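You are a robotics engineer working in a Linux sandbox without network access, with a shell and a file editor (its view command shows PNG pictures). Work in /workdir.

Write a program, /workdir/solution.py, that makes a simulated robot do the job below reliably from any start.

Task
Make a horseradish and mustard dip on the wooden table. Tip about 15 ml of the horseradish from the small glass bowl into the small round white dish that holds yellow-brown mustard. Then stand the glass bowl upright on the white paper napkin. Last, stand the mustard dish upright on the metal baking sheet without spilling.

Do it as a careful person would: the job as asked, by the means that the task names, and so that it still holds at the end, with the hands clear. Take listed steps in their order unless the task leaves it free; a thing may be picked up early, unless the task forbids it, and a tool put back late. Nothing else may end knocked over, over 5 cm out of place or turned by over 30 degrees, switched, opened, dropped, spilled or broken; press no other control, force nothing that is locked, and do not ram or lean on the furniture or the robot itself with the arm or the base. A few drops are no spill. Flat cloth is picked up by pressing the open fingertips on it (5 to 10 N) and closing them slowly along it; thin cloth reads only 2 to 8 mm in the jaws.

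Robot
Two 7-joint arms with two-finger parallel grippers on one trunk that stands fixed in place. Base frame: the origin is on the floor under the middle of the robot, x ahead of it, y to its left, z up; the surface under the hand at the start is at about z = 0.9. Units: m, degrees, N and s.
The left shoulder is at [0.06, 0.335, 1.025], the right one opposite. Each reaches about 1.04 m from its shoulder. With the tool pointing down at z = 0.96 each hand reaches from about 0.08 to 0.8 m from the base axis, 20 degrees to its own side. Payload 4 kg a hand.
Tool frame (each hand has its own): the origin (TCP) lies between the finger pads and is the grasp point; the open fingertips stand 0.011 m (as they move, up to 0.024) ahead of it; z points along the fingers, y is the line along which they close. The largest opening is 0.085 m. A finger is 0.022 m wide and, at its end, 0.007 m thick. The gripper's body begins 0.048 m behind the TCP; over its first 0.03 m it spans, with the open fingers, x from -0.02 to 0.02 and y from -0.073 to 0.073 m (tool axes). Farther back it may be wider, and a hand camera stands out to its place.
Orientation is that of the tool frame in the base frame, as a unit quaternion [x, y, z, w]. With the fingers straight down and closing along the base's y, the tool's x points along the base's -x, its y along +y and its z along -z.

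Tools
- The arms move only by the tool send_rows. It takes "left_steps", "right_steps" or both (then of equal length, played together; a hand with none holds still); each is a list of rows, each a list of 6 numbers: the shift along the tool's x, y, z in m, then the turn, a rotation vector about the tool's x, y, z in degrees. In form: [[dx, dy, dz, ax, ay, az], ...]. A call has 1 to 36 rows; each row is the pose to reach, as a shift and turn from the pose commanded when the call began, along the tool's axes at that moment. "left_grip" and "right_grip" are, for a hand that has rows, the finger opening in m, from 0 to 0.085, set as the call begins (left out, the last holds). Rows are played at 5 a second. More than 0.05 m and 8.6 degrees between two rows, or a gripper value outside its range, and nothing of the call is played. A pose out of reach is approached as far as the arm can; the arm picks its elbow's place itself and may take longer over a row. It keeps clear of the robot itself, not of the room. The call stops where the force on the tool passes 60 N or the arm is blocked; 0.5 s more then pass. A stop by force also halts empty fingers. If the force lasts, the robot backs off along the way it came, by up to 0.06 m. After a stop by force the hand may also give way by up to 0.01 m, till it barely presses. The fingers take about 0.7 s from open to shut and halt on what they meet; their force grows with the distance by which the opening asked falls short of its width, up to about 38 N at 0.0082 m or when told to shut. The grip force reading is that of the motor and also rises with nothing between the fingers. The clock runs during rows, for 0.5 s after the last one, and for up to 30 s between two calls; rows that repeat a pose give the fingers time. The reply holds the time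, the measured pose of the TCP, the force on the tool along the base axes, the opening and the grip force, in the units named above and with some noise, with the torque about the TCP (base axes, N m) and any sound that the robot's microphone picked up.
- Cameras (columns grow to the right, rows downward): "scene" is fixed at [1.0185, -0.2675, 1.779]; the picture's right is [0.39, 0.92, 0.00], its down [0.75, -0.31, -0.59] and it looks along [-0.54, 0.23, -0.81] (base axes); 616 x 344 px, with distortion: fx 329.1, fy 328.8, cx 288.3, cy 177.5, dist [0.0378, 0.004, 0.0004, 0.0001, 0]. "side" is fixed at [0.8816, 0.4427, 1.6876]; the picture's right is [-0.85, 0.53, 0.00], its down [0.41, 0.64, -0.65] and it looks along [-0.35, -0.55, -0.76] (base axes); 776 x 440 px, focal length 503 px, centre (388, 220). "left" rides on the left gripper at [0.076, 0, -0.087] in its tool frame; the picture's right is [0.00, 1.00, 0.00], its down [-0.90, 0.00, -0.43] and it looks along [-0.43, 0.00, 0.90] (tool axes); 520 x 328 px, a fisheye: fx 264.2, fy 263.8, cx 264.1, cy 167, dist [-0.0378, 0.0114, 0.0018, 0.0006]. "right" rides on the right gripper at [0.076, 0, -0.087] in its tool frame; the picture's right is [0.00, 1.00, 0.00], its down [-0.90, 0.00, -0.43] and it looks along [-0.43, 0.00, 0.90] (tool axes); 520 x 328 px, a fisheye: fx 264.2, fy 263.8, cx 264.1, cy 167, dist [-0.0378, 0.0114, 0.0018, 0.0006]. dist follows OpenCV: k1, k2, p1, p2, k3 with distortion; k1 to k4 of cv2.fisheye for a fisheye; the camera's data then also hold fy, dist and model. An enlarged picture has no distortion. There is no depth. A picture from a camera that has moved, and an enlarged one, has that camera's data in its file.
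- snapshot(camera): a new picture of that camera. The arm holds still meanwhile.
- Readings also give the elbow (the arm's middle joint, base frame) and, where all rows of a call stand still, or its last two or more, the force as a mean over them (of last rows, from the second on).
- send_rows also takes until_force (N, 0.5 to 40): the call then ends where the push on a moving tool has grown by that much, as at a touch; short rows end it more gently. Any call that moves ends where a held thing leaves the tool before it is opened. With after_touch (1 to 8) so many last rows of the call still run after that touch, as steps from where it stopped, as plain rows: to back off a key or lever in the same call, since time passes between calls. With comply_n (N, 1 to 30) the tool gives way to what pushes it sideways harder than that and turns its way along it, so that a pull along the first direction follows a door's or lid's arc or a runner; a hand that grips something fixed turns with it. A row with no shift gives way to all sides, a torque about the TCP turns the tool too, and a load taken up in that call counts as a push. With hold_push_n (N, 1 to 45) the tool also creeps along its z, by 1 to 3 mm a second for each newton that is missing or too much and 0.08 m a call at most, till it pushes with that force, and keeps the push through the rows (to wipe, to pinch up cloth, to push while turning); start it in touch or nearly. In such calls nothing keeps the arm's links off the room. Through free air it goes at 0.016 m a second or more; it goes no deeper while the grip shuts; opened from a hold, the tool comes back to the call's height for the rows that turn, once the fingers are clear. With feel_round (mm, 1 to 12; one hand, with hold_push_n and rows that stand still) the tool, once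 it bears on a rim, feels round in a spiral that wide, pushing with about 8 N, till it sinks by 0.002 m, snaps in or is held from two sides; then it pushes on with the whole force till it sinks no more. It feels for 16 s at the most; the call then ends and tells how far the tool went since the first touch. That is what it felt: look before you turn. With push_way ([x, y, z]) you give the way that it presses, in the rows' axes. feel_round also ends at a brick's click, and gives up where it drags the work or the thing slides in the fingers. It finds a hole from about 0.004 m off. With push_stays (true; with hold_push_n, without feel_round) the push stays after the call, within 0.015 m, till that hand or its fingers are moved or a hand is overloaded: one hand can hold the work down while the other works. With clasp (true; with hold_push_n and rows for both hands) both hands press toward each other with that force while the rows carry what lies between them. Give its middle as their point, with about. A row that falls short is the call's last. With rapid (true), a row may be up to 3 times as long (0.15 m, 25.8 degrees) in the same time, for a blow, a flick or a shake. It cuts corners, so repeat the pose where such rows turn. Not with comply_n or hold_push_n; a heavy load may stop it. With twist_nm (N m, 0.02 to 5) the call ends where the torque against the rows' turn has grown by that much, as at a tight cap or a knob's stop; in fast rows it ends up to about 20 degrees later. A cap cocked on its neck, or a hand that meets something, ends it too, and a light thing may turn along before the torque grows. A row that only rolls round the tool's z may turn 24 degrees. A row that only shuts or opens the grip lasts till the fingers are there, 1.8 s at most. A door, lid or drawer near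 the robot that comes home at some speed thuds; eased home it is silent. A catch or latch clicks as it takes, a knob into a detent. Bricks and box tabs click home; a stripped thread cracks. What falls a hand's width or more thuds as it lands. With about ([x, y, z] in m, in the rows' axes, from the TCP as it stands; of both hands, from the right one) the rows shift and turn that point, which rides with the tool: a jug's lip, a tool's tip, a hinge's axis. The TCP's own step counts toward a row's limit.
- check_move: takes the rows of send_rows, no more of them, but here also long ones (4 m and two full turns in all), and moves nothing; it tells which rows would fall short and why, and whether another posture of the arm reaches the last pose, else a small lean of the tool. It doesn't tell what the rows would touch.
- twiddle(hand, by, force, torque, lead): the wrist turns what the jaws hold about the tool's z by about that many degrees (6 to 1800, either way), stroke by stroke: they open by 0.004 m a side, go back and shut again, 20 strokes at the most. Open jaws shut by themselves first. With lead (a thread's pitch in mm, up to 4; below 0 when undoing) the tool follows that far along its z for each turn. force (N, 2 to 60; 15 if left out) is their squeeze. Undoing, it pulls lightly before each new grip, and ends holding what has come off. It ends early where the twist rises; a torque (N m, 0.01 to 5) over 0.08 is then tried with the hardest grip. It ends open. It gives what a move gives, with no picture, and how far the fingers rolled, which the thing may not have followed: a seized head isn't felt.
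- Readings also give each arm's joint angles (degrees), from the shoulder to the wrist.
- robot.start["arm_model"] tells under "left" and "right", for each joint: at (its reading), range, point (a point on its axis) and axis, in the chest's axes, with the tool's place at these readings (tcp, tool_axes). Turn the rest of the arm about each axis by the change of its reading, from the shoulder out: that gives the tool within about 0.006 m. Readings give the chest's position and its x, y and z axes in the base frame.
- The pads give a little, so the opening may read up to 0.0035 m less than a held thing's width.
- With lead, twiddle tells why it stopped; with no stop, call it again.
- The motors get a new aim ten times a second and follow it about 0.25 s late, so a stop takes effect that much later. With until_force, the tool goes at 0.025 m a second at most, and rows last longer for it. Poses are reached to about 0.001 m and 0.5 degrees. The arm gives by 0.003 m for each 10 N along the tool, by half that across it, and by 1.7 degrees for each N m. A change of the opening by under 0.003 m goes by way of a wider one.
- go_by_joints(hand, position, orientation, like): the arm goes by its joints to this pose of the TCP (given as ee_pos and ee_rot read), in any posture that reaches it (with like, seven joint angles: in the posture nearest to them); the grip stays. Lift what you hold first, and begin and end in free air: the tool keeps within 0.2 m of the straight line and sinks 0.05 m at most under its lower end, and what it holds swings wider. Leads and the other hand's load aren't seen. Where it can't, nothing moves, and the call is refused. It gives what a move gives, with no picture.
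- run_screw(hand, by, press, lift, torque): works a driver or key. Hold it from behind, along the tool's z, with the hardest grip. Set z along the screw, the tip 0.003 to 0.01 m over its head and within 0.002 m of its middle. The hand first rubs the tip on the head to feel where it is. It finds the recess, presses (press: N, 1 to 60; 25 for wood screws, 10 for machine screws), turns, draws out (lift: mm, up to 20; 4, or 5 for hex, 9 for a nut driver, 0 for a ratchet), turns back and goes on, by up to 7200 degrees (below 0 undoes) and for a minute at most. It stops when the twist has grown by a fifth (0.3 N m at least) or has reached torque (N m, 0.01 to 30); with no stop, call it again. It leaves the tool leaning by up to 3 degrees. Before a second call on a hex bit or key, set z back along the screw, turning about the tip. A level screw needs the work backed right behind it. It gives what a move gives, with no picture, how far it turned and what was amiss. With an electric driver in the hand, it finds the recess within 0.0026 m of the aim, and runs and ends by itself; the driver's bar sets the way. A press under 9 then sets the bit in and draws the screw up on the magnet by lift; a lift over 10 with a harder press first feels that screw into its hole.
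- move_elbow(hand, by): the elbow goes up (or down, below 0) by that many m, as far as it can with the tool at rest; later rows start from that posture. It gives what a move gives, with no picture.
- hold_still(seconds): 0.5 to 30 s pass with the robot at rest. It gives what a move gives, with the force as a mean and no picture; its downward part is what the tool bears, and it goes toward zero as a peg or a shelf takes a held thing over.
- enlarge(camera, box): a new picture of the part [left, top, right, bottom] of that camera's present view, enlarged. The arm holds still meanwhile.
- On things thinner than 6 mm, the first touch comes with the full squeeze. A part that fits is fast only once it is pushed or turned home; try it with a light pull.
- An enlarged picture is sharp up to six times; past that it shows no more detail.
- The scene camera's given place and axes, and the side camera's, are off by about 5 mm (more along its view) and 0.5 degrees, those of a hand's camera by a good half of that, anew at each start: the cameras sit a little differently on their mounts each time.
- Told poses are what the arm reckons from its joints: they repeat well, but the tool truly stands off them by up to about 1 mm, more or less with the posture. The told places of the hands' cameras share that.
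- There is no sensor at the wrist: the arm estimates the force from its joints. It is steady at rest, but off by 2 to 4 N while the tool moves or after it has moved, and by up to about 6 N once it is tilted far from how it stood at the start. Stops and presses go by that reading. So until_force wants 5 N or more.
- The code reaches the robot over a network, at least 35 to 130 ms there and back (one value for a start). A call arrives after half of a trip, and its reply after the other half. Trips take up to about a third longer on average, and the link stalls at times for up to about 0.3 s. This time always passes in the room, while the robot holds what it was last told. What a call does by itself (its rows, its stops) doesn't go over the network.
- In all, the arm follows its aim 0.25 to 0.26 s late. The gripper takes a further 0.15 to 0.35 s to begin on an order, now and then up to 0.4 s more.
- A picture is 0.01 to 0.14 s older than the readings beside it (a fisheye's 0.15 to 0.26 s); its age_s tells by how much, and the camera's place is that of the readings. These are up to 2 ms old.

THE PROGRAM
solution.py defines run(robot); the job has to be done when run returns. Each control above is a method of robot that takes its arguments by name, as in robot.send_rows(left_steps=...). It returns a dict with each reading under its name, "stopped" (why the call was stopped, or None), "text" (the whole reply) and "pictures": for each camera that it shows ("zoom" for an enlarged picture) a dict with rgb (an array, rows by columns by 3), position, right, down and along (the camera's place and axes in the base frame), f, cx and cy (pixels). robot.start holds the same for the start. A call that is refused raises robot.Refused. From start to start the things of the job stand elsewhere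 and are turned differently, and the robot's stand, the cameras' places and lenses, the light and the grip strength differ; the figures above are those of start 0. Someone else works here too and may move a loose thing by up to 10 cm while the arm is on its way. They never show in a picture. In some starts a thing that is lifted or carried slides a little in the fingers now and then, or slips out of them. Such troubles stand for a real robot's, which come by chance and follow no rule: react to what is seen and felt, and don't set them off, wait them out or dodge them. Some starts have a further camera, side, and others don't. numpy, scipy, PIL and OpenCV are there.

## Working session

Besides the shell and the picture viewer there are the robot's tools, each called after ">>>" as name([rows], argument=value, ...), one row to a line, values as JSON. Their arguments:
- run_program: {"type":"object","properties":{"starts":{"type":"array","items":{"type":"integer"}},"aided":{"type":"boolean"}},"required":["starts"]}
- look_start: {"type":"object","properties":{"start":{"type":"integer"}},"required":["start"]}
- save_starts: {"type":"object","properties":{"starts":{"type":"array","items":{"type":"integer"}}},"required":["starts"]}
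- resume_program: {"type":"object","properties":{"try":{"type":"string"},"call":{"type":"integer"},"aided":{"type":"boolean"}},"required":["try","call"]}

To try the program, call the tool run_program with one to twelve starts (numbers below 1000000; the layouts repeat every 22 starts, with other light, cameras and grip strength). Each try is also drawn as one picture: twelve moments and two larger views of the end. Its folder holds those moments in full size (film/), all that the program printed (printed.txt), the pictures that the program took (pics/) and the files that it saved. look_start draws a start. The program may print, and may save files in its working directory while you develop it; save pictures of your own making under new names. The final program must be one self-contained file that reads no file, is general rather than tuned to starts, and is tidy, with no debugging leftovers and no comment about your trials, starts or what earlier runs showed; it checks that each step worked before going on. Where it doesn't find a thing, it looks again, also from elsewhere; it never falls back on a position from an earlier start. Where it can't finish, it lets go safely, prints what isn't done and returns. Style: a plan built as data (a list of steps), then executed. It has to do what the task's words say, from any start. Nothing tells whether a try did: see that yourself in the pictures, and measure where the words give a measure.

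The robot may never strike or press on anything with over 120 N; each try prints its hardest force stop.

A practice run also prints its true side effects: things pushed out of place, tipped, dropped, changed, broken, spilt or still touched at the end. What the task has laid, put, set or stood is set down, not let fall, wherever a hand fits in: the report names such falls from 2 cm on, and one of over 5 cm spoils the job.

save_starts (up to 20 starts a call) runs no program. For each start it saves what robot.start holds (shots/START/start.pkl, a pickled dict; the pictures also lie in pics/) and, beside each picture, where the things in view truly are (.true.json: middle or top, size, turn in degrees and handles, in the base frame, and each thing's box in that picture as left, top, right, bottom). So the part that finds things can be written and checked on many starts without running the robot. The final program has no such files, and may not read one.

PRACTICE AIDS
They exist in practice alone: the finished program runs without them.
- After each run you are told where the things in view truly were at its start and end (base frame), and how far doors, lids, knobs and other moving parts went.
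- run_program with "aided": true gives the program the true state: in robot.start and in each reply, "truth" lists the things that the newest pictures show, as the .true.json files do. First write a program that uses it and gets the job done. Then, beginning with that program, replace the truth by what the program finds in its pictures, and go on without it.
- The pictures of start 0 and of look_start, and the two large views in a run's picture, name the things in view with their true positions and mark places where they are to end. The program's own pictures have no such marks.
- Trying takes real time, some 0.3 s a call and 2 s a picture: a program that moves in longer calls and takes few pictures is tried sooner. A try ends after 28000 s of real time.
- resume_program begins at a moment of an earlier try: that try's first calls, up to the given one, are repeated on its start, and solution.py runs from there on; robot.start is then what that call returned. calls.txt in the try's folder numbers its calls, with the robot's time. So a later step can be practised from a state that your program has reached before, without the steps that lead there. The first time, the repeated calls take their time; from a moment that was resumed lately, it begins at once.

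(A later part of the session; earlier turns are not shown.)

```bash
cd /workdir; mkdir -p dev view; cat > dev/common.py <<'E'
import pickle,json,glob,os,numpy as np,cv2
def load(s):
    return pickle.load(open(f'/workdir/shots/{s}/start.pkl','rb'))
def truth(s):
    T={}
    for f in glob.glob(f'/workdir/shots/{s}/pics/*.true.json'):
        for t in json.load(open(f))['things']:
            k=t['name']+('_top' if 'top' in t else '')
            T[k]=t
    return T
def save(name,rgb): cv2.imwrite('/workdir/view/'+name,cv2.cvtColor(np.ascontiguousarray(rgb).astype(np.uint8),cv2.COLOR_RGB2BGR))
def grid(ims,n):
    h=max(i.shape[0] for i in ims);w=max(i.shape[1] for i in ims)
    rows=(len(ims)+n-1)//n
    o=np.zeros((rows*h,n*w,3),np.uint8)
    for k,i in enumerate(ims):
        o[(k//n)*h:(k//n)*h+i.shape[0],(k%n)*w:(k%n)*w+i.shape[1]]=i
    return o
E
cd dev; python3 -c "
from common import *
for s in range(40):
    T=truth(s);d=load(s)
    print(s,list(d['pictures']),d['left_ee_pos'],d['right_ee_pos'],d['chest position'],d['pictures']['scene']['position'],d['pictures']['scene']['rgb'].shape,d['pictures']['scene']['f'])
    if s<24:
      for k,t in T.items(): print('    ',k,t.get('centre',t.get('top')),t.get('size'),t.get('yaw'),t.get('tilt'),t.get('foot_top_z'))
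ims=[]
for s in range(24):
    i=load(s)['pictures']['scene']['rgb'].copy();cv2.putText(i,str(s),(5,20),0,.7,(255,255,0),2);ims.append(i)
save('sc0.png',grid(ims[:12],3));save('sc1.png',grid(ims[12:],3))
"
```

```text
0 ['scene', 'right', 'left', 'side'] [0.4369, 0.1444, 1.1419] [0.408, -0.2127, 1.1419] [-0.0001, 0.0001, 1.0249] [ 1.0185 -0.2675  1.779 ] (344, 616, 3) 329.1
     small glass bowl [0.554, -0.06, 0.923] [0.09, 0.09, 0.046] 130.0 0 [0.9, 0.946]
     mustard dish [0.398, -0.035, 0.915] [0.084, 0.084, 0.031] 109.0 0 [0.9, 0.931]
     paper napkin [0.658, 0.218, 0.901] None None None None
     baking sheet_top [0.555, -0.287, 0.904] [0.355, 0.235] 1.0 None None
     baking sheet [0.555, -0.287, 0.909] [0.39, 0.27, 0.018] 1.0 0 [0.9, 0.918]
     teaspoon [0.562, -0.322, 0.911] [0.14, 0.029, 0.014] -89.0 0 [0.904, 0.918]
     spoon [0.667, -0.238, 0.952] [0.189, 0.039, 0.018] -88.0 27 [0.901, 1.004]
1 ['scene', 'right', 'left', 'side'] [0.3481, 0.1427, 1.2083] [0.4005, -0.2258, 1.1663] [-0.0001, 0.0, 1.0247] [0.7598 0.389  1.8094] (344, 616, 3) 366.1
     small glass bowl [0.701, 0.089, 0.923] [0.09, 0.09, 0.046] -52.0 0 [0.9, 0.946]
     mustard dish [0.63, -0.045, 0.915] [0.084, 0.084, 0.031] -83.0 0 [0.9, 0.931]
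     paper napkin [0.658, 0.268, 0.901] None None None None
     baking sheet_top [0.555, -0.277, 0.904] [0.355, 0.235] 1.0 None None
     baking sheet [0.555, -0.277, 0.909] [0.39, 0.27, 0.018] 1.0 0 [0.9, 0.918]
     teaspoon [0.562, -0.312, 0.911] [0.14, 0.029, 0.014] -89.0 0 [0.904, 0.918]
     spoon [0.667, -0.228, 0.951] [0.189, 0.039, 0.018] -88.0 27 [0.901, 1.002]
2 ['scene', 'right', 'left', 'side'] [0.3567, 0.1167, 1.1735] [0.3209, -0.1966, 1.2174] [-0.0003, 0.0002, 1.0248] [ 0.7409 -0.7832  1.5989] (344, 616, 3) 331.6
     small glass bowl [0.383, 0.275, 0.923] [0.09, 0.09, 0.046] -148.0 0 [0.9, 0.946]
     mustard dish [0.374, -0.083, 0.915] [0.084, 0.084, 0.031] -77.0 0 [0.9, 0.931]
     paper napkin [0.658, 0.168, 0.901] None None None None
     baking sheet_top [0.555, -0.279, 0.904] [0.355, 0.235] 1.0 None None
     baking sheet [0.555, -0.279, 0.909] [0.39, 0.27, 0.018] 1.0 0 [0.9, 0.918]
     teaspoon [0.562, -0.314, 0.911] [0.14, 0.029, 0.014] -89.0 0 [0.904, 0.918]
     spoon [0.667, -0.23, 0.951] [0.189, 0.039, 0.018] -88.0 27 [0.901, 1.002]
3 ['scene', 'right', 'left', 'side'] [0.4116, 0.2057, 1.142] [0.3528, -0.1301, 1.172] [0.0, -0.0002, 1.0246] [0.9467 0.2081 1.8292] (344, 616, 3) 392.1
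     small glass bowl [0.719, 0.056, 0.923] [0.09, 0.09, 0.046] -123.0 0 [0.9, 0.946]
     mustard dish [0.424, 0.131, 0.915] [0.084, 0.084, 0.031] 169.0 0 [0.9, 0.931]
     paper napkin [0.658, 0.268, 0.901] None None None None
     baking sheet_top [0.555, -0.318, 0.904] [0.355, 0.235] 1.0 None None
     baking sheet [0.555, -0.318, 0.909] [0.39, 0.27, 0.018] 1.0 0 [0.9, 0.918]
     spoon [0.667, -0.269, 0.951] [0.189, 0.039, 0.018] -88.0 27 [0.901, 1.002]
     teaspoon [0.562, -0.353, 0.911] [0.14, 0.029, 0.014] -89.0 0 [0.904, 0.918]
4 ['scene', 'right', 'left', 'side'] [0.4271, 0.1713, 1.1412] [0.4148, -0.1982, 1.142] [0.0, 0.0002, 1.0249] [1.1363 0.0367 1.6471] (344, 616, 3) 398.6
     small glass bowl [0.373, 0.072, 0.923] [0.09, 0.09, 0.046] 94.0 0 [0.9, 0.946]
     mustard dish [0.715, 0.097, 0.915] [0.084, 0.084, 0.031] -17.0 0 [0.9, 0.931]
     paper napkin [0.658, 0.268, 0.901] None None None None
     baking sheet_top [0.555, -0.163, 0.904] [0.355, 0.235] 1.0 None None
     teaspoon [0.562, -0.198, 0.911] [0.14, 0.029, 0.014] -89.0 0 [0.904, 0.918]
     baking sheet [0.555, -0.163, 0.909] [0.39, 0.27, 0.018] 1.0 0 [0.9, 0.918]
     spoon [0.667, -0.114, 0.951] [0.189, 0.039, 0.018] -88.0 27 [0.901, 1.002]
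5 ['scene', 'right', 'left', 'side'] [0.4165, 0.1937, 1.1418] [0.4136, -0.2004, 1.1421] [0.0001, -0.0, 1.0249] [ 1.1216 -0.1041  1.7293] (344, 616, 3) 431.9
     small glass bowl [0.453, 0.092, 0.923] [0.09, 0.09, 0.046] 161.0 0 [0.9, 0.946]
     mustard dish [0.609, 0.086, 0.915] [0.084, 0.084, 0.031] -68.0 0 [0.9, 0.931]
     paper napkin [0.658, 0.268, 0.901] None None None None
     baking sheet_top [0.555, -0.282, 0.904] [0.355, 0.235] 1.0 None None
     baking sheet [0.555, -0.282, 0.909] [0.39, 0.27, 0.018] 1.0 0 [0.9, 0.918]
     teaspoon [0.562, -0.317, 0.911] [0.14, 0.029, 0.014] -89.0 0 [0.904, 0.918]
     spoon [0.667, -0.234, 0.95] [0.189, 0.039, 0.018] -88.0 26 [0.901, 1.0]
6 ['scene', 'right', 'left', 'side'] [0.4037, 0.2199, 1.1419] [0.4364, -0.1449, 1.1416] [-0.0, 0.0001, 1.0249] [0.7236 0.6559 1.5274] (344, 616, 3) 420.6
     small glass bowl [0.336, -0.013, 0.923] [0.09, 0.09, 0.046] -50.0 0 [0.9, 0.946]
     mustard dish [0.442, 0.181, 0.915] [0.084, 0.084, 0.031] 115.0 0 [0.9, 0.931]
     paper napkin [0.608, 0.218, 0.901] None None None None
     baking sheet_top [0.505, -0.292, 0.904] [0.355, 0.235] 1.0 None None
     spoon [0.617, -0.244, 0.95] [0.189, 0.039, 0.018] -88.0 26 [0.901, 0.999]
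     baking sheet [0.505, -0.292, 0.909] [0.39, 0.27, 0.018] 1.0 0 [0.9, 0.918]
     teaspoon [0.512, -0.327, 0.911] [0.14, 0.029, 0.014] -89.0 0 [0.904, 0.918]
     rectangular dish [0.672, 0.503, 0.934] [0.205, 0.14, 0.068] -90.0 0 [0.9, 0.968]
7 ['scene', 'right', 'left', 'side'] [0.3522, 0.1328, 1.2132] [0.4281, -0.1675, 1.142] [-0.0, -0.0001, 1.0247] [0.932  0.3932 1.8142] (344, 616, 3) 448.9
     small glass bowl [0.425, 0.336, 0.923] [0.09, 0.09, 0.046] -105.0 0 [0.9, 0.946]
     mustard dish [0.482, 0.005, 0.915] [0.084, 0.084, 0.031] 12.0 0 [0.9, 0.931]
     paper napkin [0.658, 0.218, 0.901] None None None None
     baking sheet_top [0.555, -0.208, 0.904] [0.355, 0.235] 1.0 None None
     baking sheet [0.555, -0.208, 0.909] [0.39, 0.27, 0.018] 1.0 0 [0.9, 0.918]
     teaspoon [0.562, -0.243, 0.911] [0.14, 0.029, 0.014] -89.0 0 [0.904, 0.918]
     spoon [0.667, -0.159, 0.952] [0.189, 0.039, 0.018] -88.0 27 [0.901, 1.002]
8 ['scene', 'right', 'left', 'side'] [0.3651, 0.0907, 1.1694] [0.4061, -0.2154, 1.1729] [-0.0001, 0.0001, 1.0247] [ 1.2462 -0.1503  1.5996] (344, 616, 3) 425.1
     small glass bowl [0.462, -0.074, 0.923] [0.09, 0.09, 0.046] -96.0 0 [0.9, 0.946]
     mustard dish [0.659, 0.063, 0.915] [0.084, 0.084, 0.031] -29.0 0 [0.9, 0.931]
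     paper napkin [0.708, 0.218, 0.901] None None None None
     baking sheet_top [0.605, -0.276, 0.904] [0.355, 0.235] 1.0 None None
     baking sheet [0.605, -0.276, 0.909] [0.39, 0.27, 0.018] 1.0 0 [0.9, 0.918]
     teaspoon [0.612, -0.311, 0.911] [0.14, 0.029, 0.014] -89.0 0 [0.904, 0.918]
     spoon [0.717, -0.227, 0.952] [0.189, 0.039, 0.018] -88.0 27 [0.901, 1.004]
9 ['scene', 'right', 'left', 'side'] [0.4087, 0.2107, 1.142] [0.3652, -0.0907, 1.1754] [-0.0, 0.0, 1.0248] [0.7093 0.5665 1.7162] (344, 616, 3) 415.2
     small glass bowl [0.533, 0.273, 0.923] [0.09, 0.09, 0.046] 81.0 0 [0.9, 0.946]
     mustard dish [0.629, 0.053, 0.915] [0.084, 0.084, 0.031] 11.0 0 [0.9, 0.931]
     paper napkin [0.708, 0.218, 0.901] None None None None
     baking sheet_top [0.52, -0.177, 0.904] [0.355, 0.235] 1.0 None None
     baking sheet [0.52, -0.177, 0.909] [0.39, 0.27, 0.018] 1.0 0 [0.9, 0.918]
     teaspoon [0.526, -0.212, 0.911] [0.14, 0.029, 0.014] -89.0 5 [0.903, 0.919]
     spoon [0.628, -0.127, 0.954] [0.189, 0.039, 0.018] -88.0 28 [0.901, 1.007]
10 ['scene', 'right', 'left', 'side'] [0.4177, 0.1915, 1.1422] [0.3433, -0.155, 1.1651] [0.0001, -0.0001, 1.0249] [ 1.2805 -0.6454  1.7278] (344, 616, 3) 481.8
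     small glass bowl [0.528, 0.147, 0.923] [0.09, 0.09, 0.046] -134.0 0 [0.9, 0.946]
     mustard dish [0.403, 0.072, 0.915] [0.084, 0.084, 0.031] 173.0 0 [0.9, 0.931]
     paper napkin [0.708, 0.218, 0.901] None None None None
     baking sheet_top [0.531, -0.178, 0.904] [0.355, 0.235] 1.0 None None
     baking sheet [0.531, -0.178, 0.909] [0.39, 0.27, 0.018] 1.0 0 [0.9, 0.918]
     teaspoon [0.537, -0.213, 0.911] [0.14, 0.029, 0.014] -89.0 0 [0.904, 0.918]
     spoon [0.638, -0.13, 0.952] [0.189, 0.039, 0.018] -88.0 27 [0.901, 1.002]
11 ['scene', 'right', 'left', 'side'] [0.3658, 0.2788, 1.1956] [0.371, -0.0618, 1.1419] [0.0001, -0.0, 1.0247] [1.186  0.3957 1.6538] (344, 616, 3) 481.8
     small glass bowl [0.524, 0.427, 0.923] [0.09, 0.09, 0.046] -147.0 0 [0.9, 0.946]
     mustard dish [0.552, 0.27, 0.915] [0.084, 0.084, 0.031] 106.0 0 [0.9, 0.931]
     paper napkin [0.708, 0.218, 0.901] None None None None
     baking sheet_top [0.54, -0.178, 0.904] [0.355, 0.235] 1.0 None None
     baking sheet [0.54, -0.178, 0.909] [0.39, 0.27, 0.018] 1.0 0 [0.9, 0.918]
     teaspoon [0.547, -0.213, 0.911] [0.14, 0.029, 0.014] -89.0 0 [0.904, 0.918]
     spoon [0.648, -0.128, 0.954] [0.189, 0.039, 0.018] -88.0 29 [0.901, 1.007]
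12 ['scene', 'right', 'left', 'side'] [0.368, 0.0784, 1.142] [0.3148, -0.2059, 1.2275] [0.0001, 0.0001, 1.0249] [0.6154 0.439  1.74  ] (344, 616, 3) 397.6
     small glass bowl [0.577, -0.1, 0.923] [0.09, 0.09, 0.046] 168.0 0 [0.9, 0.946]
     mustard dish [0.764, -0.013, 0.915] [0.084, 0.084, 0.031] 172.0 0 [0.9, 0.931]
     paper napkin [0.708, 0.168, 0.901] None None None None
     baking sheet_top [0.605, -0.332, 0.904] [0.355, 0.235] 1.0 None None
13 ['scene', 'right', 'left', 'side'] [0.3783, 0.2617, 1.1414] [0.3715, -0.059, 1.1729] [-0.0001, -0.0002, 1.0248] [ 0.8826 -0.3969  1.741 ] (344, 616, 3) 331.6
     small glass bowl [0.5, 0.442, 0.923] [0.09, 0.09, 0.046] -132.0 0 [0.9, 0.946]
     mustard dish [0.668, 0.072, 0.915] [0.084, 0.084, 0.031] 175.0 0 [0.9, 0.931]
     paper napkin [0.708, 0.268, 0.901] None None None None
     baking sheet_top [0.537, -0.128, 0.904] [0.355, 0.235] 1.0 None None
     baking sheet [0.537, -0.128, 0.909] [0.39, 0.27, 0.018] 1.0 0 [0.9, 0.918]
     teaspoon [0.543, -0.163, 0.911] [0.14, 0.029, 0.014] -89.0 0 [0.904, 0.918]
     spoon [0.644, -0.078, 0.953] [0.189, 0.039, 0.018] -88.0 28 [0.901, 1.006]
14 ['scene', 'right', 'left', 'side'] [0.3643, 0.093, 1.1418] [0.371, -0.272, 1.1419] [-0.0001, 0.0001, 1.0249] [ 0.953  -1.122   1.7716] (344, 616, 3) 481.8
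     small glass bowl [0.457, 0.034, 0.923] [0.09, 0.09, 0.046] 1.0 0 [0.9, 0.946]
     mustard dish [0.708, -0.073, 0.915] [0.084, 0.084, 0.031] -17.0 0 [0.9, 0.931]
     paper napkin [0.708, 0.168, 0.901] None None None None
     baking sheet_top [0.605, -0.358, 0.904] [0.355, 0.235] 1.0 None None
     baking sheet [0.605, -0.358, 0.909] [0.39, 0.27, 0.018] 1.0 0 [0.9, 0.918]
     teaspoon [0.612, -0.393, 0.911] [0.14, 0.029, 0.014] -89.0 0 [0.904, 0.918]
     spoon [0.717, -0.308, 0.954] [0.189, 0.039, 0.018] -88.0 29 [0.901, 1.007]
15 ['scene', 'right', 'left', 'side'] [0.4104, 0.2074, 1.1424] [0.4267, -0.17, 1.142] [-0.0, 0.0001, 1.025] [0.9671 0.4727 1.7285] (344, 616, 3) 467.2
     small glass bowl [0.534, 0.341, 0.923] [0.09, 0.09, 0.046] -22.0 0 [0.9, 0.946]
     mustard dish [0.492, 0.079, 0.915] [0.084, 0.084, 0.031] 32.0 0 [0.9, 0.931]
     paper napkin [0.708, 0.168, 0.901] None None None None
     baking sheet_top [0.519, -0.229, 0.904] [0.355, 0.235] 0.0 None None
     spoon [0.611, -0.182, 0.95] [0.189, 0.039, 0.018] -88.0 25 [0.901, 0.999]
     baking sheet [0.519, -0.229, 0.909] [0.39, 0.27, 0.018] 0.0 0 [0.9, 0.918]
     teaspoon [0.525, -0.264, 0.911] [0.14, 0.029, 0.014] -90.0 0 [0.904, 0.918]
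16 ['scene', 'right', 'left', 'side'] [0.3437, 0.1543, 1.2141] [0.3431, -0.1544, 1.1938] [-0.0, -0.0001, 1.0248] [ 0.9808 -0.8945  1.6784] (344, 616, 3) 481.8
     small glass bowl [0.37, 0.276, 0.923] [0.09, 0.09, 0.046] -165.0 0 [0.9, 0.946]
     mustard dish [0.398, 0.028, 0.915] [0.084, 0.084, 0.031] 162.0 0 [0.9, 0.931]
     paper napkin [0.608, 0.218, 0.901] None None None None
     baking sheet_top [0.45, -0.178, 0.904] [0.355, 0.235] 1.0 None None
     baking sheet [0.45, -0.178, 0.909] [0.39, 0.27, 0.018] 1.0 0 [0.9, 0.918]
     teaspoon [0.457, -0.213, 0.911] [0.14, 0.029, 0.014] -89.0 0 [0.904, 0.918]
     spoon [0.562, -0.129, 0.951] [0.189, 0.039, 0.018] -88.0 27 [0.901, 1.002]
17 ['scene', 'right', 'left', 'side'] [0.36, 0.1097, 1.1415] [0.3753, -0.266, 1.1417] [-0.0, -0.0001, 1.0247] [ 1.1699 -0.5281  1.5691] (344, 616, 3) 397.0
     small glass bowl [0.584, 0.026, 0.923] [0.09, 0.09, 0.046] -143.0 0 [0.9, 0.946]
     mustard dish [0.638, -0.149, 0.915] [0.084, 0.084, 0.031] -26.0 0 [0.9, 0.931]
     paper napkin [0.658, 0.218, 0.901] None None None None
     baking sheet_top [0.555, -0.364, 0.904] [0.355, 0.235] 1.0 None None
     baking sheet [0.555, -0.364, 0.909] [0.39, 0.27, 0.018] 1.0 0 [0.9, 0.918]
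     teaspoon [0.562, -0.399, 0.911] [0.14, 0.029, 0.014] -89.0 0 [0.904, 0.918]
     spoon [0.667, -0.314, 0.954] [0.189, 0.039, 0.018] -88.0 29 [0.901, 1.007]
18 ['scene', 'right', 'left', 'side'] [0.3583, 0.1155, 1.1767] [0.3826, -0.2547, 1.1694] [0.0, -0.0001, 1.0251] [0.7291 0.5357 1.7342] (344, 616, 3) 388.5
     small glass bowl [0.364, 0.203, 0.923] [0.09, 0.09, 0.046] -113.0 0 [0.9, 0.946]
     mustard dish [0.712, -0.08, 0.915] [0.084, 0.084, 0.031] 76.0 0 [0.9, 0.931]
     paper napkin [0.658, 0.218, 0.901] None None None None
     baking sheet_top [0.555, -0.337, 0.904] [0.355, 0.235] 1.0 None None
     baking sheet [0.555, -0.337, 0.909] [0.39, 0.27, 0.018] 1.0 0 [0.9, 0.918]
     teaspoon [0.562, -0.372, 0.911] [0.14, 0.029, 0.014] -89.0 0 [0.904, 0.918]
     spoon [0.667, -0.289, 0.95] [0.189, 0.039, 0.018] -88.0 26 [0.901, 1.0]
19 ['scene', 'right', 'left', 'side'] [0.3592, 0.1125, 1.2126] [0.4029, -0.2214, 1.142] [-0.0002, -0.0001, 1.0248] [ 0.9178 -0.4524  1.6822] (344, 616, 3) 357.3
     small glass bowl [0.459, 0.06, 0.923] [0.09, 0.09, 0.046] -178.0 0 [0.9, 0.946]
     mustard dish [0.564, 0.021, 0.915] [0.084, 0.084, 0.031] 175.0 0 [0.9, 0.931]
     paper napkin [0.608, 0.218, 0.901] None None None None
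     baking sheet_top [0.505, -0.208, 0.904] [0.355, 0.235] 1.0 None None
     baking sheet [0.505, -0.208, 0.909] [0.39, 0.27, 0.018] 1.0 0 [0.9, 0.918]
     teaspoon [0.512, -0.243, 0.911] [0.14, 0.029, 0.014] -89.0 0 [0.904, 0.918]
     spoon [0.617, -0.158, 0.953] [0.189, 0.039, 0.018] -88.0 28 [0.901, 1.006]
20 ['scene', 'right', 'left', 'side'] [0.3272, 0.1851, 1.2052] [0.3582, -0.1155, 1.1817] [0.0, -0.0, 1.0249] [1.1069 0.1368 1.718 ] (344, 616, 3) 459.1
     small glass bowl [0.475, 0.275, 0.923] [0.09, 0.09, 0.046] 168.0 0 [0.9, 0.946]
     mustard dish [0.51, 0.033, 0.915] [0.084, 0.084, 0.031] 166.0 0 [0.9, 0.931]
     paper napkin [0.658, 0.268, 0.901] None None None None
     baking sheet_top [0.555, -0.191, 0.904] [0.355, 0.235] 1.0 None None
     baking sheet [0.555, -0.191, 0.909] [0.39, 0.27, 0.018] 1.0 0 [0.9, 0.918]
     teaspoon [0.562, -0.226, 0.911] [0.14, 0.029, 0.014] -89.0 0 [0.904, 0.918]
     spoon [0.667, -0.143, 0.951] [0.189, 0.039, 0.018] -88.0 26 [0.901, 1.001]
21 ['scene', 'right', 'left', 'side'] [0.4015, 0.2237, 1.1419] [0.3626, -0.1007, 1.1692] [-0.0, -0.0002, 1.0248] [ 1.1508 -0.1023  1.6687] (344, 616, 3) 440.4
     small glass bowl [0.328, 0.38, 0.923] [0.09, 0.09, 0.046] -121.0 0 [0.9, 0.946]
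     mustard dish [0.645, -0.002, 0.915] [0.084, 0.084, 0.031] 113.0 0 [0.9, 0.931]
     paper napkin [0.608, 0.218, 0.901] None None None None
     baking sheet_top [0.505, -0.214, 0.904] [0.355, 0.235] 1.0 None None
     baking sheet [0.505, -0.214, 0.909] [0.39, 0.27, 0.018] 1.0 0 [0.9, 0.918]
     spoon [0.617, -0.165, 0.952] [0.189, 0.039, 0.018] -88.0 27 [0.901, 1.004]
     teaspoon [0.512, -0.249, 0.911] [0.14, 0.029, 0.014] -89.0 0 [0.904, 0.918]
     rectangular dish [0.673, 0.502, 0.934] [0.205, 0.14, 0.068] -90.0 0 [0.9, 0.968]
22 ['scene', 'right', 'left', 'side'] [0.3643, 0.0966, 1.1419] [0.3278, -0.1843, 1.2038] [-0.0, -0.0, 1.025] [ 0.9296 -0.5874  1.6859] (344, 616, 3) 326.7
     small glass bowl [0.554, -0.06, 0.923] [0.09, 0.09, 0.046] 130.0 0 [0.9, 0.946]
     mustard dish [0.398, -0.035, 0.915] [0.084, 0.084, 0.031] 109.0 0 [0.9, 0.931]
     paper napkin [0.658, 0.218, 0.901] None None None None
     baking sheet_top [0.555, -0.287, 0.904] [0.355, 0.235] 1.0 None None
     baking sheet [0.555, -0.287, 0.909] [0.39, 0.27, 0.018] 1.0 0 [0.9, 0.918]
     teaspoon [0.562, -0.322, 0.911] [0.14, 0.029, 0.014] -89.0 0 [0.904, 0.918]
     spoon [0.667, -0.238, 0.952] [0.189, 0.039, 0.018] -88.0 27 [0.901, 1.003]
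23 ['scene', 'right', 'left', 'side'] [0.331, 0.5516, 1.1713] [0.345, -0.1488, 1.1768] [0.0001, -0.0001, 1.0249] [1.131  0.4961 1.7666] (344, 616, 3) 481.8
     small glass bowl [0.701, 0.089, 0.923] [0.09, 0.09, 0.046] -52.0 0 [0.9, 0.946]
     mustard dish [0.63, -0.045, 0.915] [0.084, 0.084, 0.031] -83.0 0 [0.9, 0.931]
     paper napkin [0.658, 0.268, 0.901] None None None None
     baking sheet_top [0.556, -0.277, 0.904] [0.355, 0.235] 1.0 None None
     baking sheet [0.556, -0.277, 0.909] [0.39, 0.27, 0.018] 1.0 0 [0.9, 0.918]
     teaspoon [0.562, -0.312, 0.911] [0.14, 0.029, 0.014] -89.0 0 [0.904, 0.918]
     spoon [0.671, -0.226, 0.955] [0.189, 0.039, 0.018] -88.0 29 [0.9, 1.009]
     tongs [0.405, 0.905, 0.915] [0.269, 0.045, 0.03] -90.0 0 [0.9, 0.93]
24 ['scene', 'right', 'left', 'side'] [0.3561, 0.1238, 1.1775] [0.4058, -0.2161, 1.1423] [-0.0001, -0.0001, 1.0249] [1.0738 0.0647 1.7956] (344, 616, 3) 425.5
25 ['scene', 'right', 'left', 'side'] [0.3542, 0.1272, 1.2183] [0.4209, -0.1846, 1.1419] [-0.0, -0.0, 1.0249] [ 1.0126 -0.3713  1.7848] (344, 616, 3) 317.4
26 ['scene', 'right', 'left', 'side'] [0.3462, 0.1473, 1.2049] [0.3463, -0.1459, 1.2029] [-0.0002, -0.0002, 1.0247] [ 1.1457 -0.1496  2.1018] (344, 616, 3) 481.8
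27 ['scene', 'right', 'left', 'side'] [0.3473, 0.1435, 1.1924] [0.4291, -0.1654, 1.1422] [-0.0, 0.0, 1.0247] [ 0.915  -0.5053  1.7566] (344, 616, 3) 331.8
28 ['scene', 'right', 'left', 'side'] [0.413, 0.2017, 1.1422] [0.4097, -0.2089, 1.1425] [-0.0002, 0.0001, 1.0247] [ 1.1939 -0.1165  1.5408] (344, 616, 3) 453.8
29 ['scene', 'right', 'left', 'side'] [0.3323, 0.1761, 1.2254] [0.3439, -0.1533, 1.1697] [-0.0, -0.0002, 1.0247] [0.9677 0.2095 1.857 ] (344, 616, 3) 455.2
30 ['scene', 'right', 'left', 'side'] [0.348, 0.1437, 1.2012] [0.4205, -0.1861, 1.1419] [0.0001, -0.0001, 1.0248] [ 1.1392 -0.2705  1.7057] (344, 616, 3) 366.2
31 ['scene', 'right', 'left', 'side'] [0.395, 0.2354, 1.1712] [0.3585, -0.1129, 1.186] [0.0001, -0.0001, 1.0249] [1.0629 0.5136 1.5074] (344, 616, 3) 443.9
32 ['scene', 'right', 'left', 'side'] [0.3288, 0.1826, 1.2262] [0.3384, -0.1634, 1.2133] [-0.0001, -0.0001, 1.0249] [0.9952 0.0523 1.75  ] (344, 616, 3) 365.9
33 ['scene', 'right', 'left', 'side'] [0.3675, 0.277, 1.1661] [0.369, -0.0761, 1.142] [-0.0, 0.0, 1.0249] [ 0.9272 -0.2634  1.8406] (344, 616, 3) 353.8
34 ['scene', 'right', 'left', 'side'] [0.3609, 0.1064, 1.1421] [0.3268, -0.1861, 1.1879] [-0.0, -0.0, 1.0247] [0.7879 0.3476 1.7753] (344, 616, 3) 388.0
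35 ['scene', 'right', 'left', 'side'] [0.3082, 0.216, 1.2406] [0.4367, -0.1454, 1.1422] [0.0001, -0.0001, 1.0248] [ 0.7915 -0.532   1.6608] (344, 616, 3) 321.3
36 ['scene', 'right', 'left', 'side'] [0.3621, 0.1018, 1.142] [0.3986, -0.2293, 1.1422] [-0.0003, 0.0001, 1.0247] [ 0.9316 -0.4639  1.8382] (344, 616, 3) 308.2
37 ['scene', 'right', 'left', 'side'] [0.3284, 0.1836, 1.1813] [0.3619, -0.104, 1.1415] [0.0001, 0.0, 1.0247] [ 0.9719 -0.3523  1.768 ] (344, 616, 3) 343.7
38 ['scene', 'right', 'left', 'side'] [0.3279, 0.1851, 1.2252] [0.3536, -0.1288, 1.1759] [-0.0001, 0.0001, 1.0248] [0.928  0.2934 1.7343] (344, 616, 3) 404.4
39 ['scene', 'right', 'left', 'side'] [0.4643, 0.5797, 1.1417] [0.37, -0.273, 1.175] [0.0, -0.0003, 1.0248] [1.2861 0.1158 1.805 ] (344, 616, 3) 480.7
```

View /workdir/view/sc0.png

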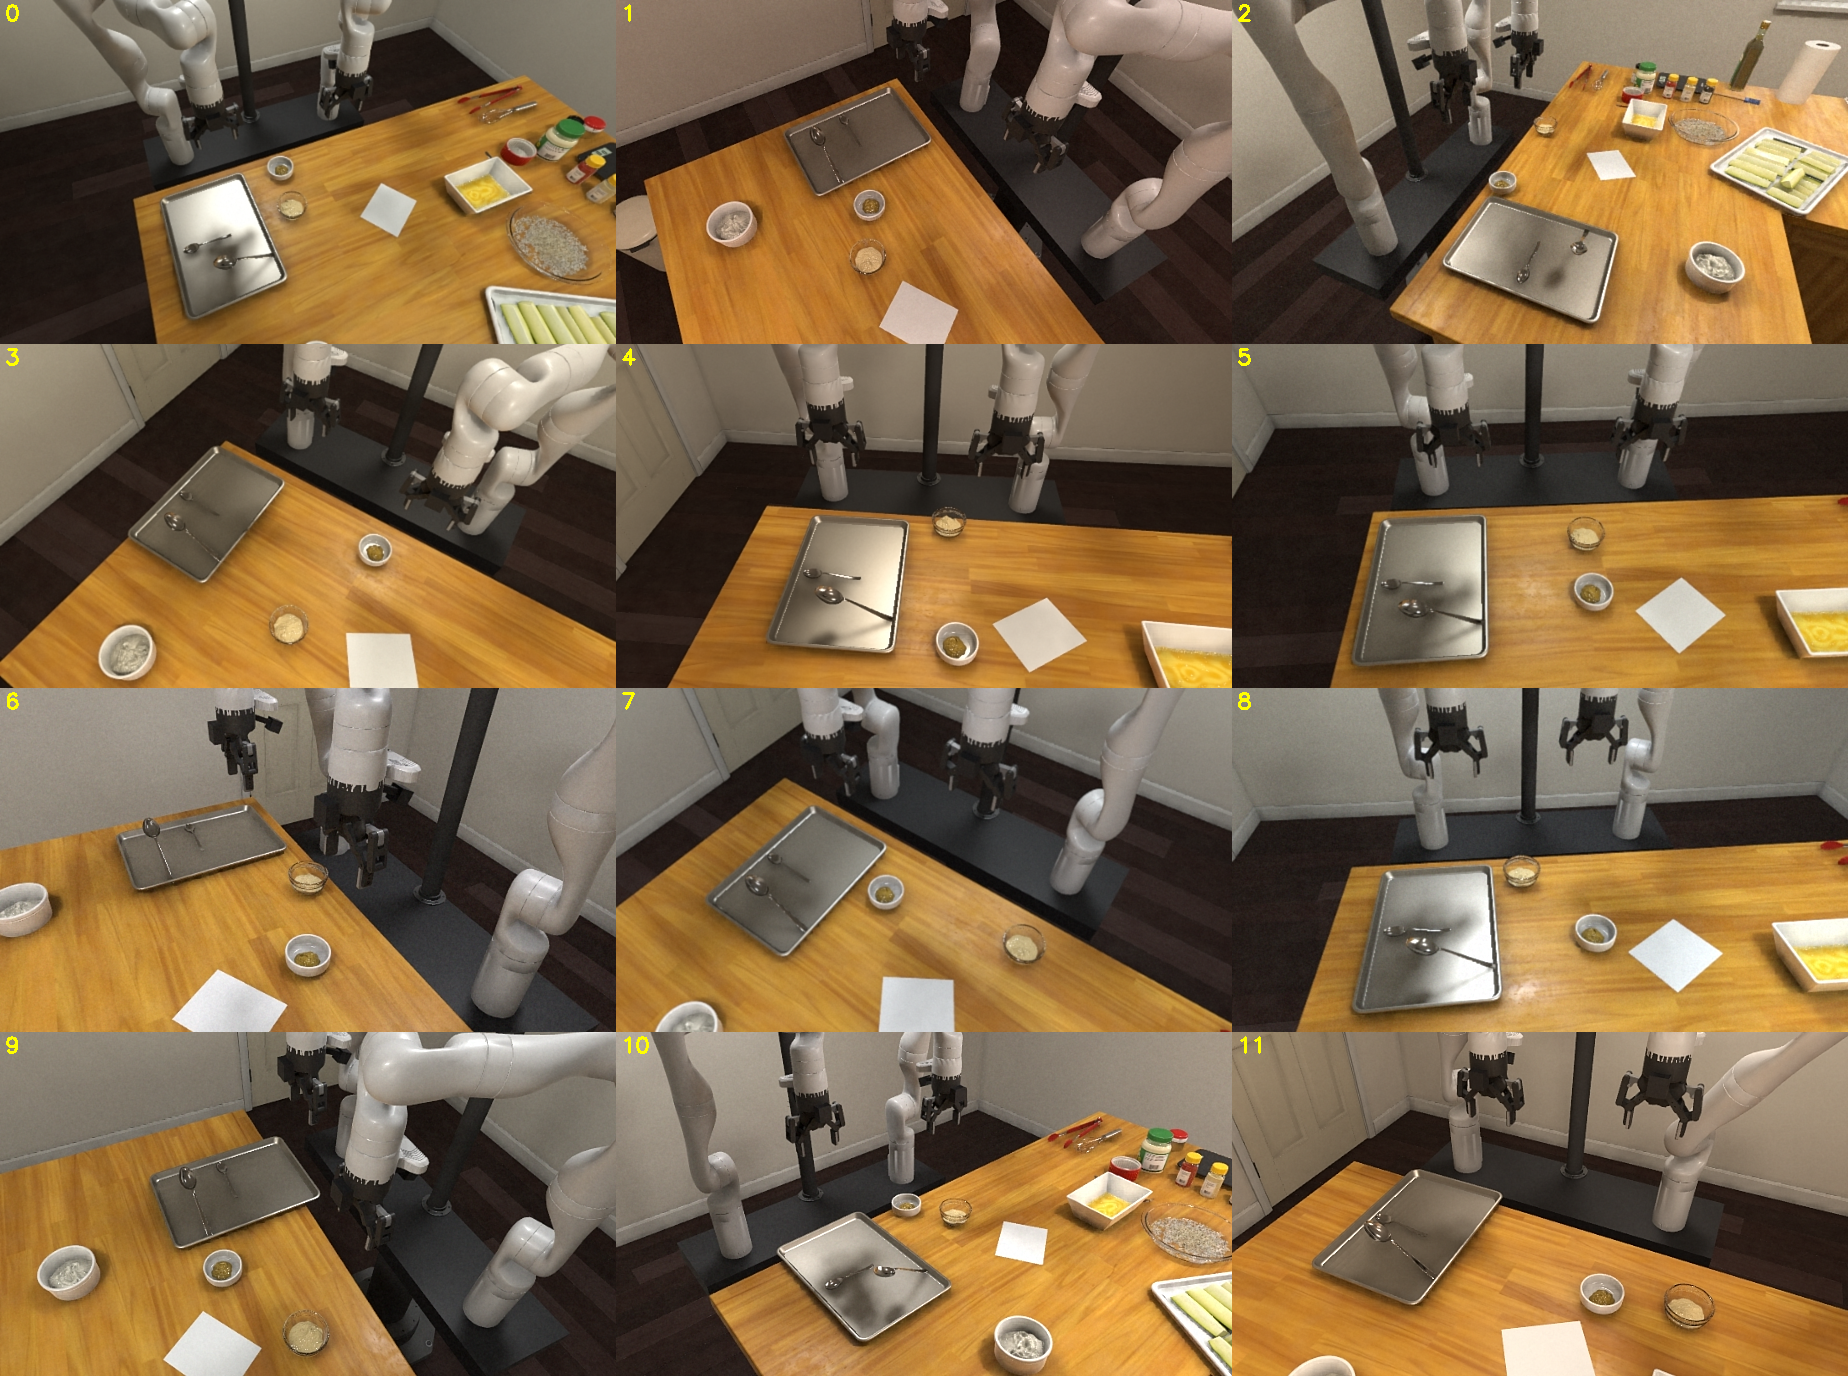

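View /workdir/view/sc1.png

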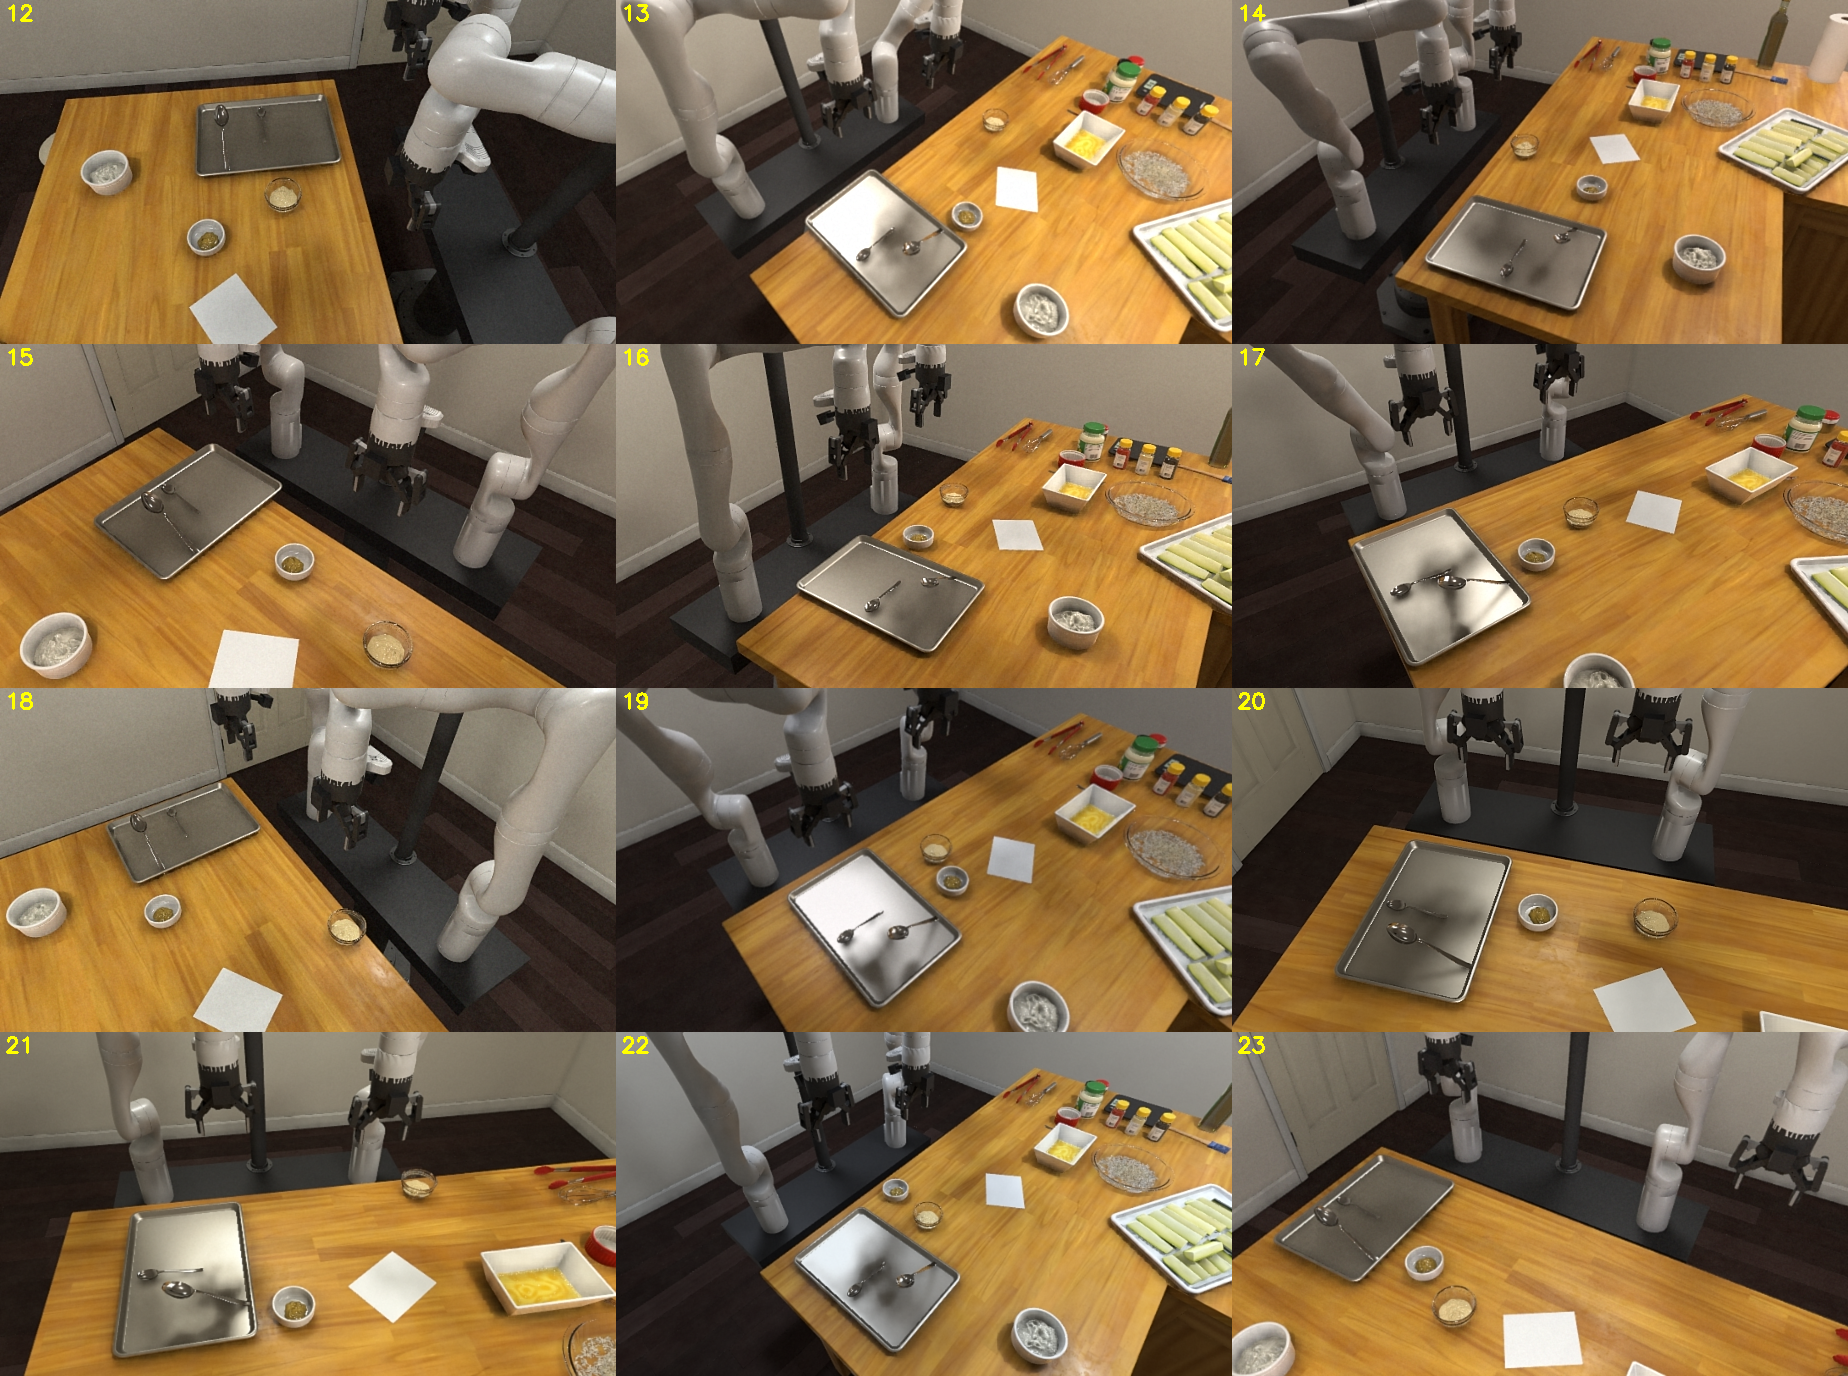

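```bash
cd /workdir/dev; python3 -c "
from common import *
ims=[]
for s in range(1,7):
  for c in ['right','left','side']:
    i=load(s)['pictures'][c]['rgb'].copy();i=cv2.resize(i,(600,int(600*i.shape[0]/i.shape[1])));cv2.putText(i,str(s)+c,(5,20),0,.7,(255,255,0),2);ims.append(i)
save('h0.png',grid(ims[:12],3))
"; cat ../shots/1/pics/000_side.true.json
```

```text
{"time_s": 0.0, "things": [{"name": "small glass bowl", "centre": [0.701, 0.089, 0.923], "size": [0.09, 0.09, 0.046], "yaw": -52.0, "tilt": 0, "foot_top_z": [0.9, 0.946], "box": [454, 235, 498, 277]}, {"name": "mustard dish", "centre": [0.63, -0.045, 0.915], "size": [0.084, 0.084, 0.031], "yaw": -83.0, "tilt": 0, "foot_top_z": [0.9, 0.931], "box": [383, 242, 424, 282]}, {"name": "paper napkin", "centre": [0.658, 0.268, 0.901], "corners": [[0.751, 0.24, 0.9], [0.67, 0.365, 0.9], [0.569, 0.3, 0.9], [0.65, 0.174, 0.9]], "top_z": 0.901, "own_corners": [[0.569, 0.3, 0.9], [0.65, 0.174, 0.9], [0.65, 0.174, 0.901], [0.569, 0.3, 0.901]], "lies_open": 0.54, "box": [491, 180, 561, 249]}, {"name": "baking sheet", "top": [0.555, -0.277, 0.904], "size": [0.355, 0.235], "yaw": 1.0}, {"name": "baking sheet", "centre": [0.555, -0.277, 0.909], "size": [0.39, 0.27, 0.018], "yaw": 1.0, "tilt": 0, "foot_top_z": [0.9, 0.918], "box": [197, 194, 389, 403]}, {"name": "teaspoon", "centre": [0.562, -0.312, 0.911], "size": [0.14, 0.029, 0.014], "yaw": -89.0, "tilt": 0, "foot_top_z": [0.904, 0.918], "handles": [[0.561, -0.293, 0.911]], "box": [242, 281, 306, 316]}, {"name": "spoon", "centre": [0.667, -0.228, 0.951], "size": [0.189, 0.039, 0.018], "yaw": -88.0, "tilt": 27, "foot_top_z": [0.901, 1.002], "handles": [[0.666, -0.205, 0.939]], "box": [289, 299, 369, 333]}]}
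```

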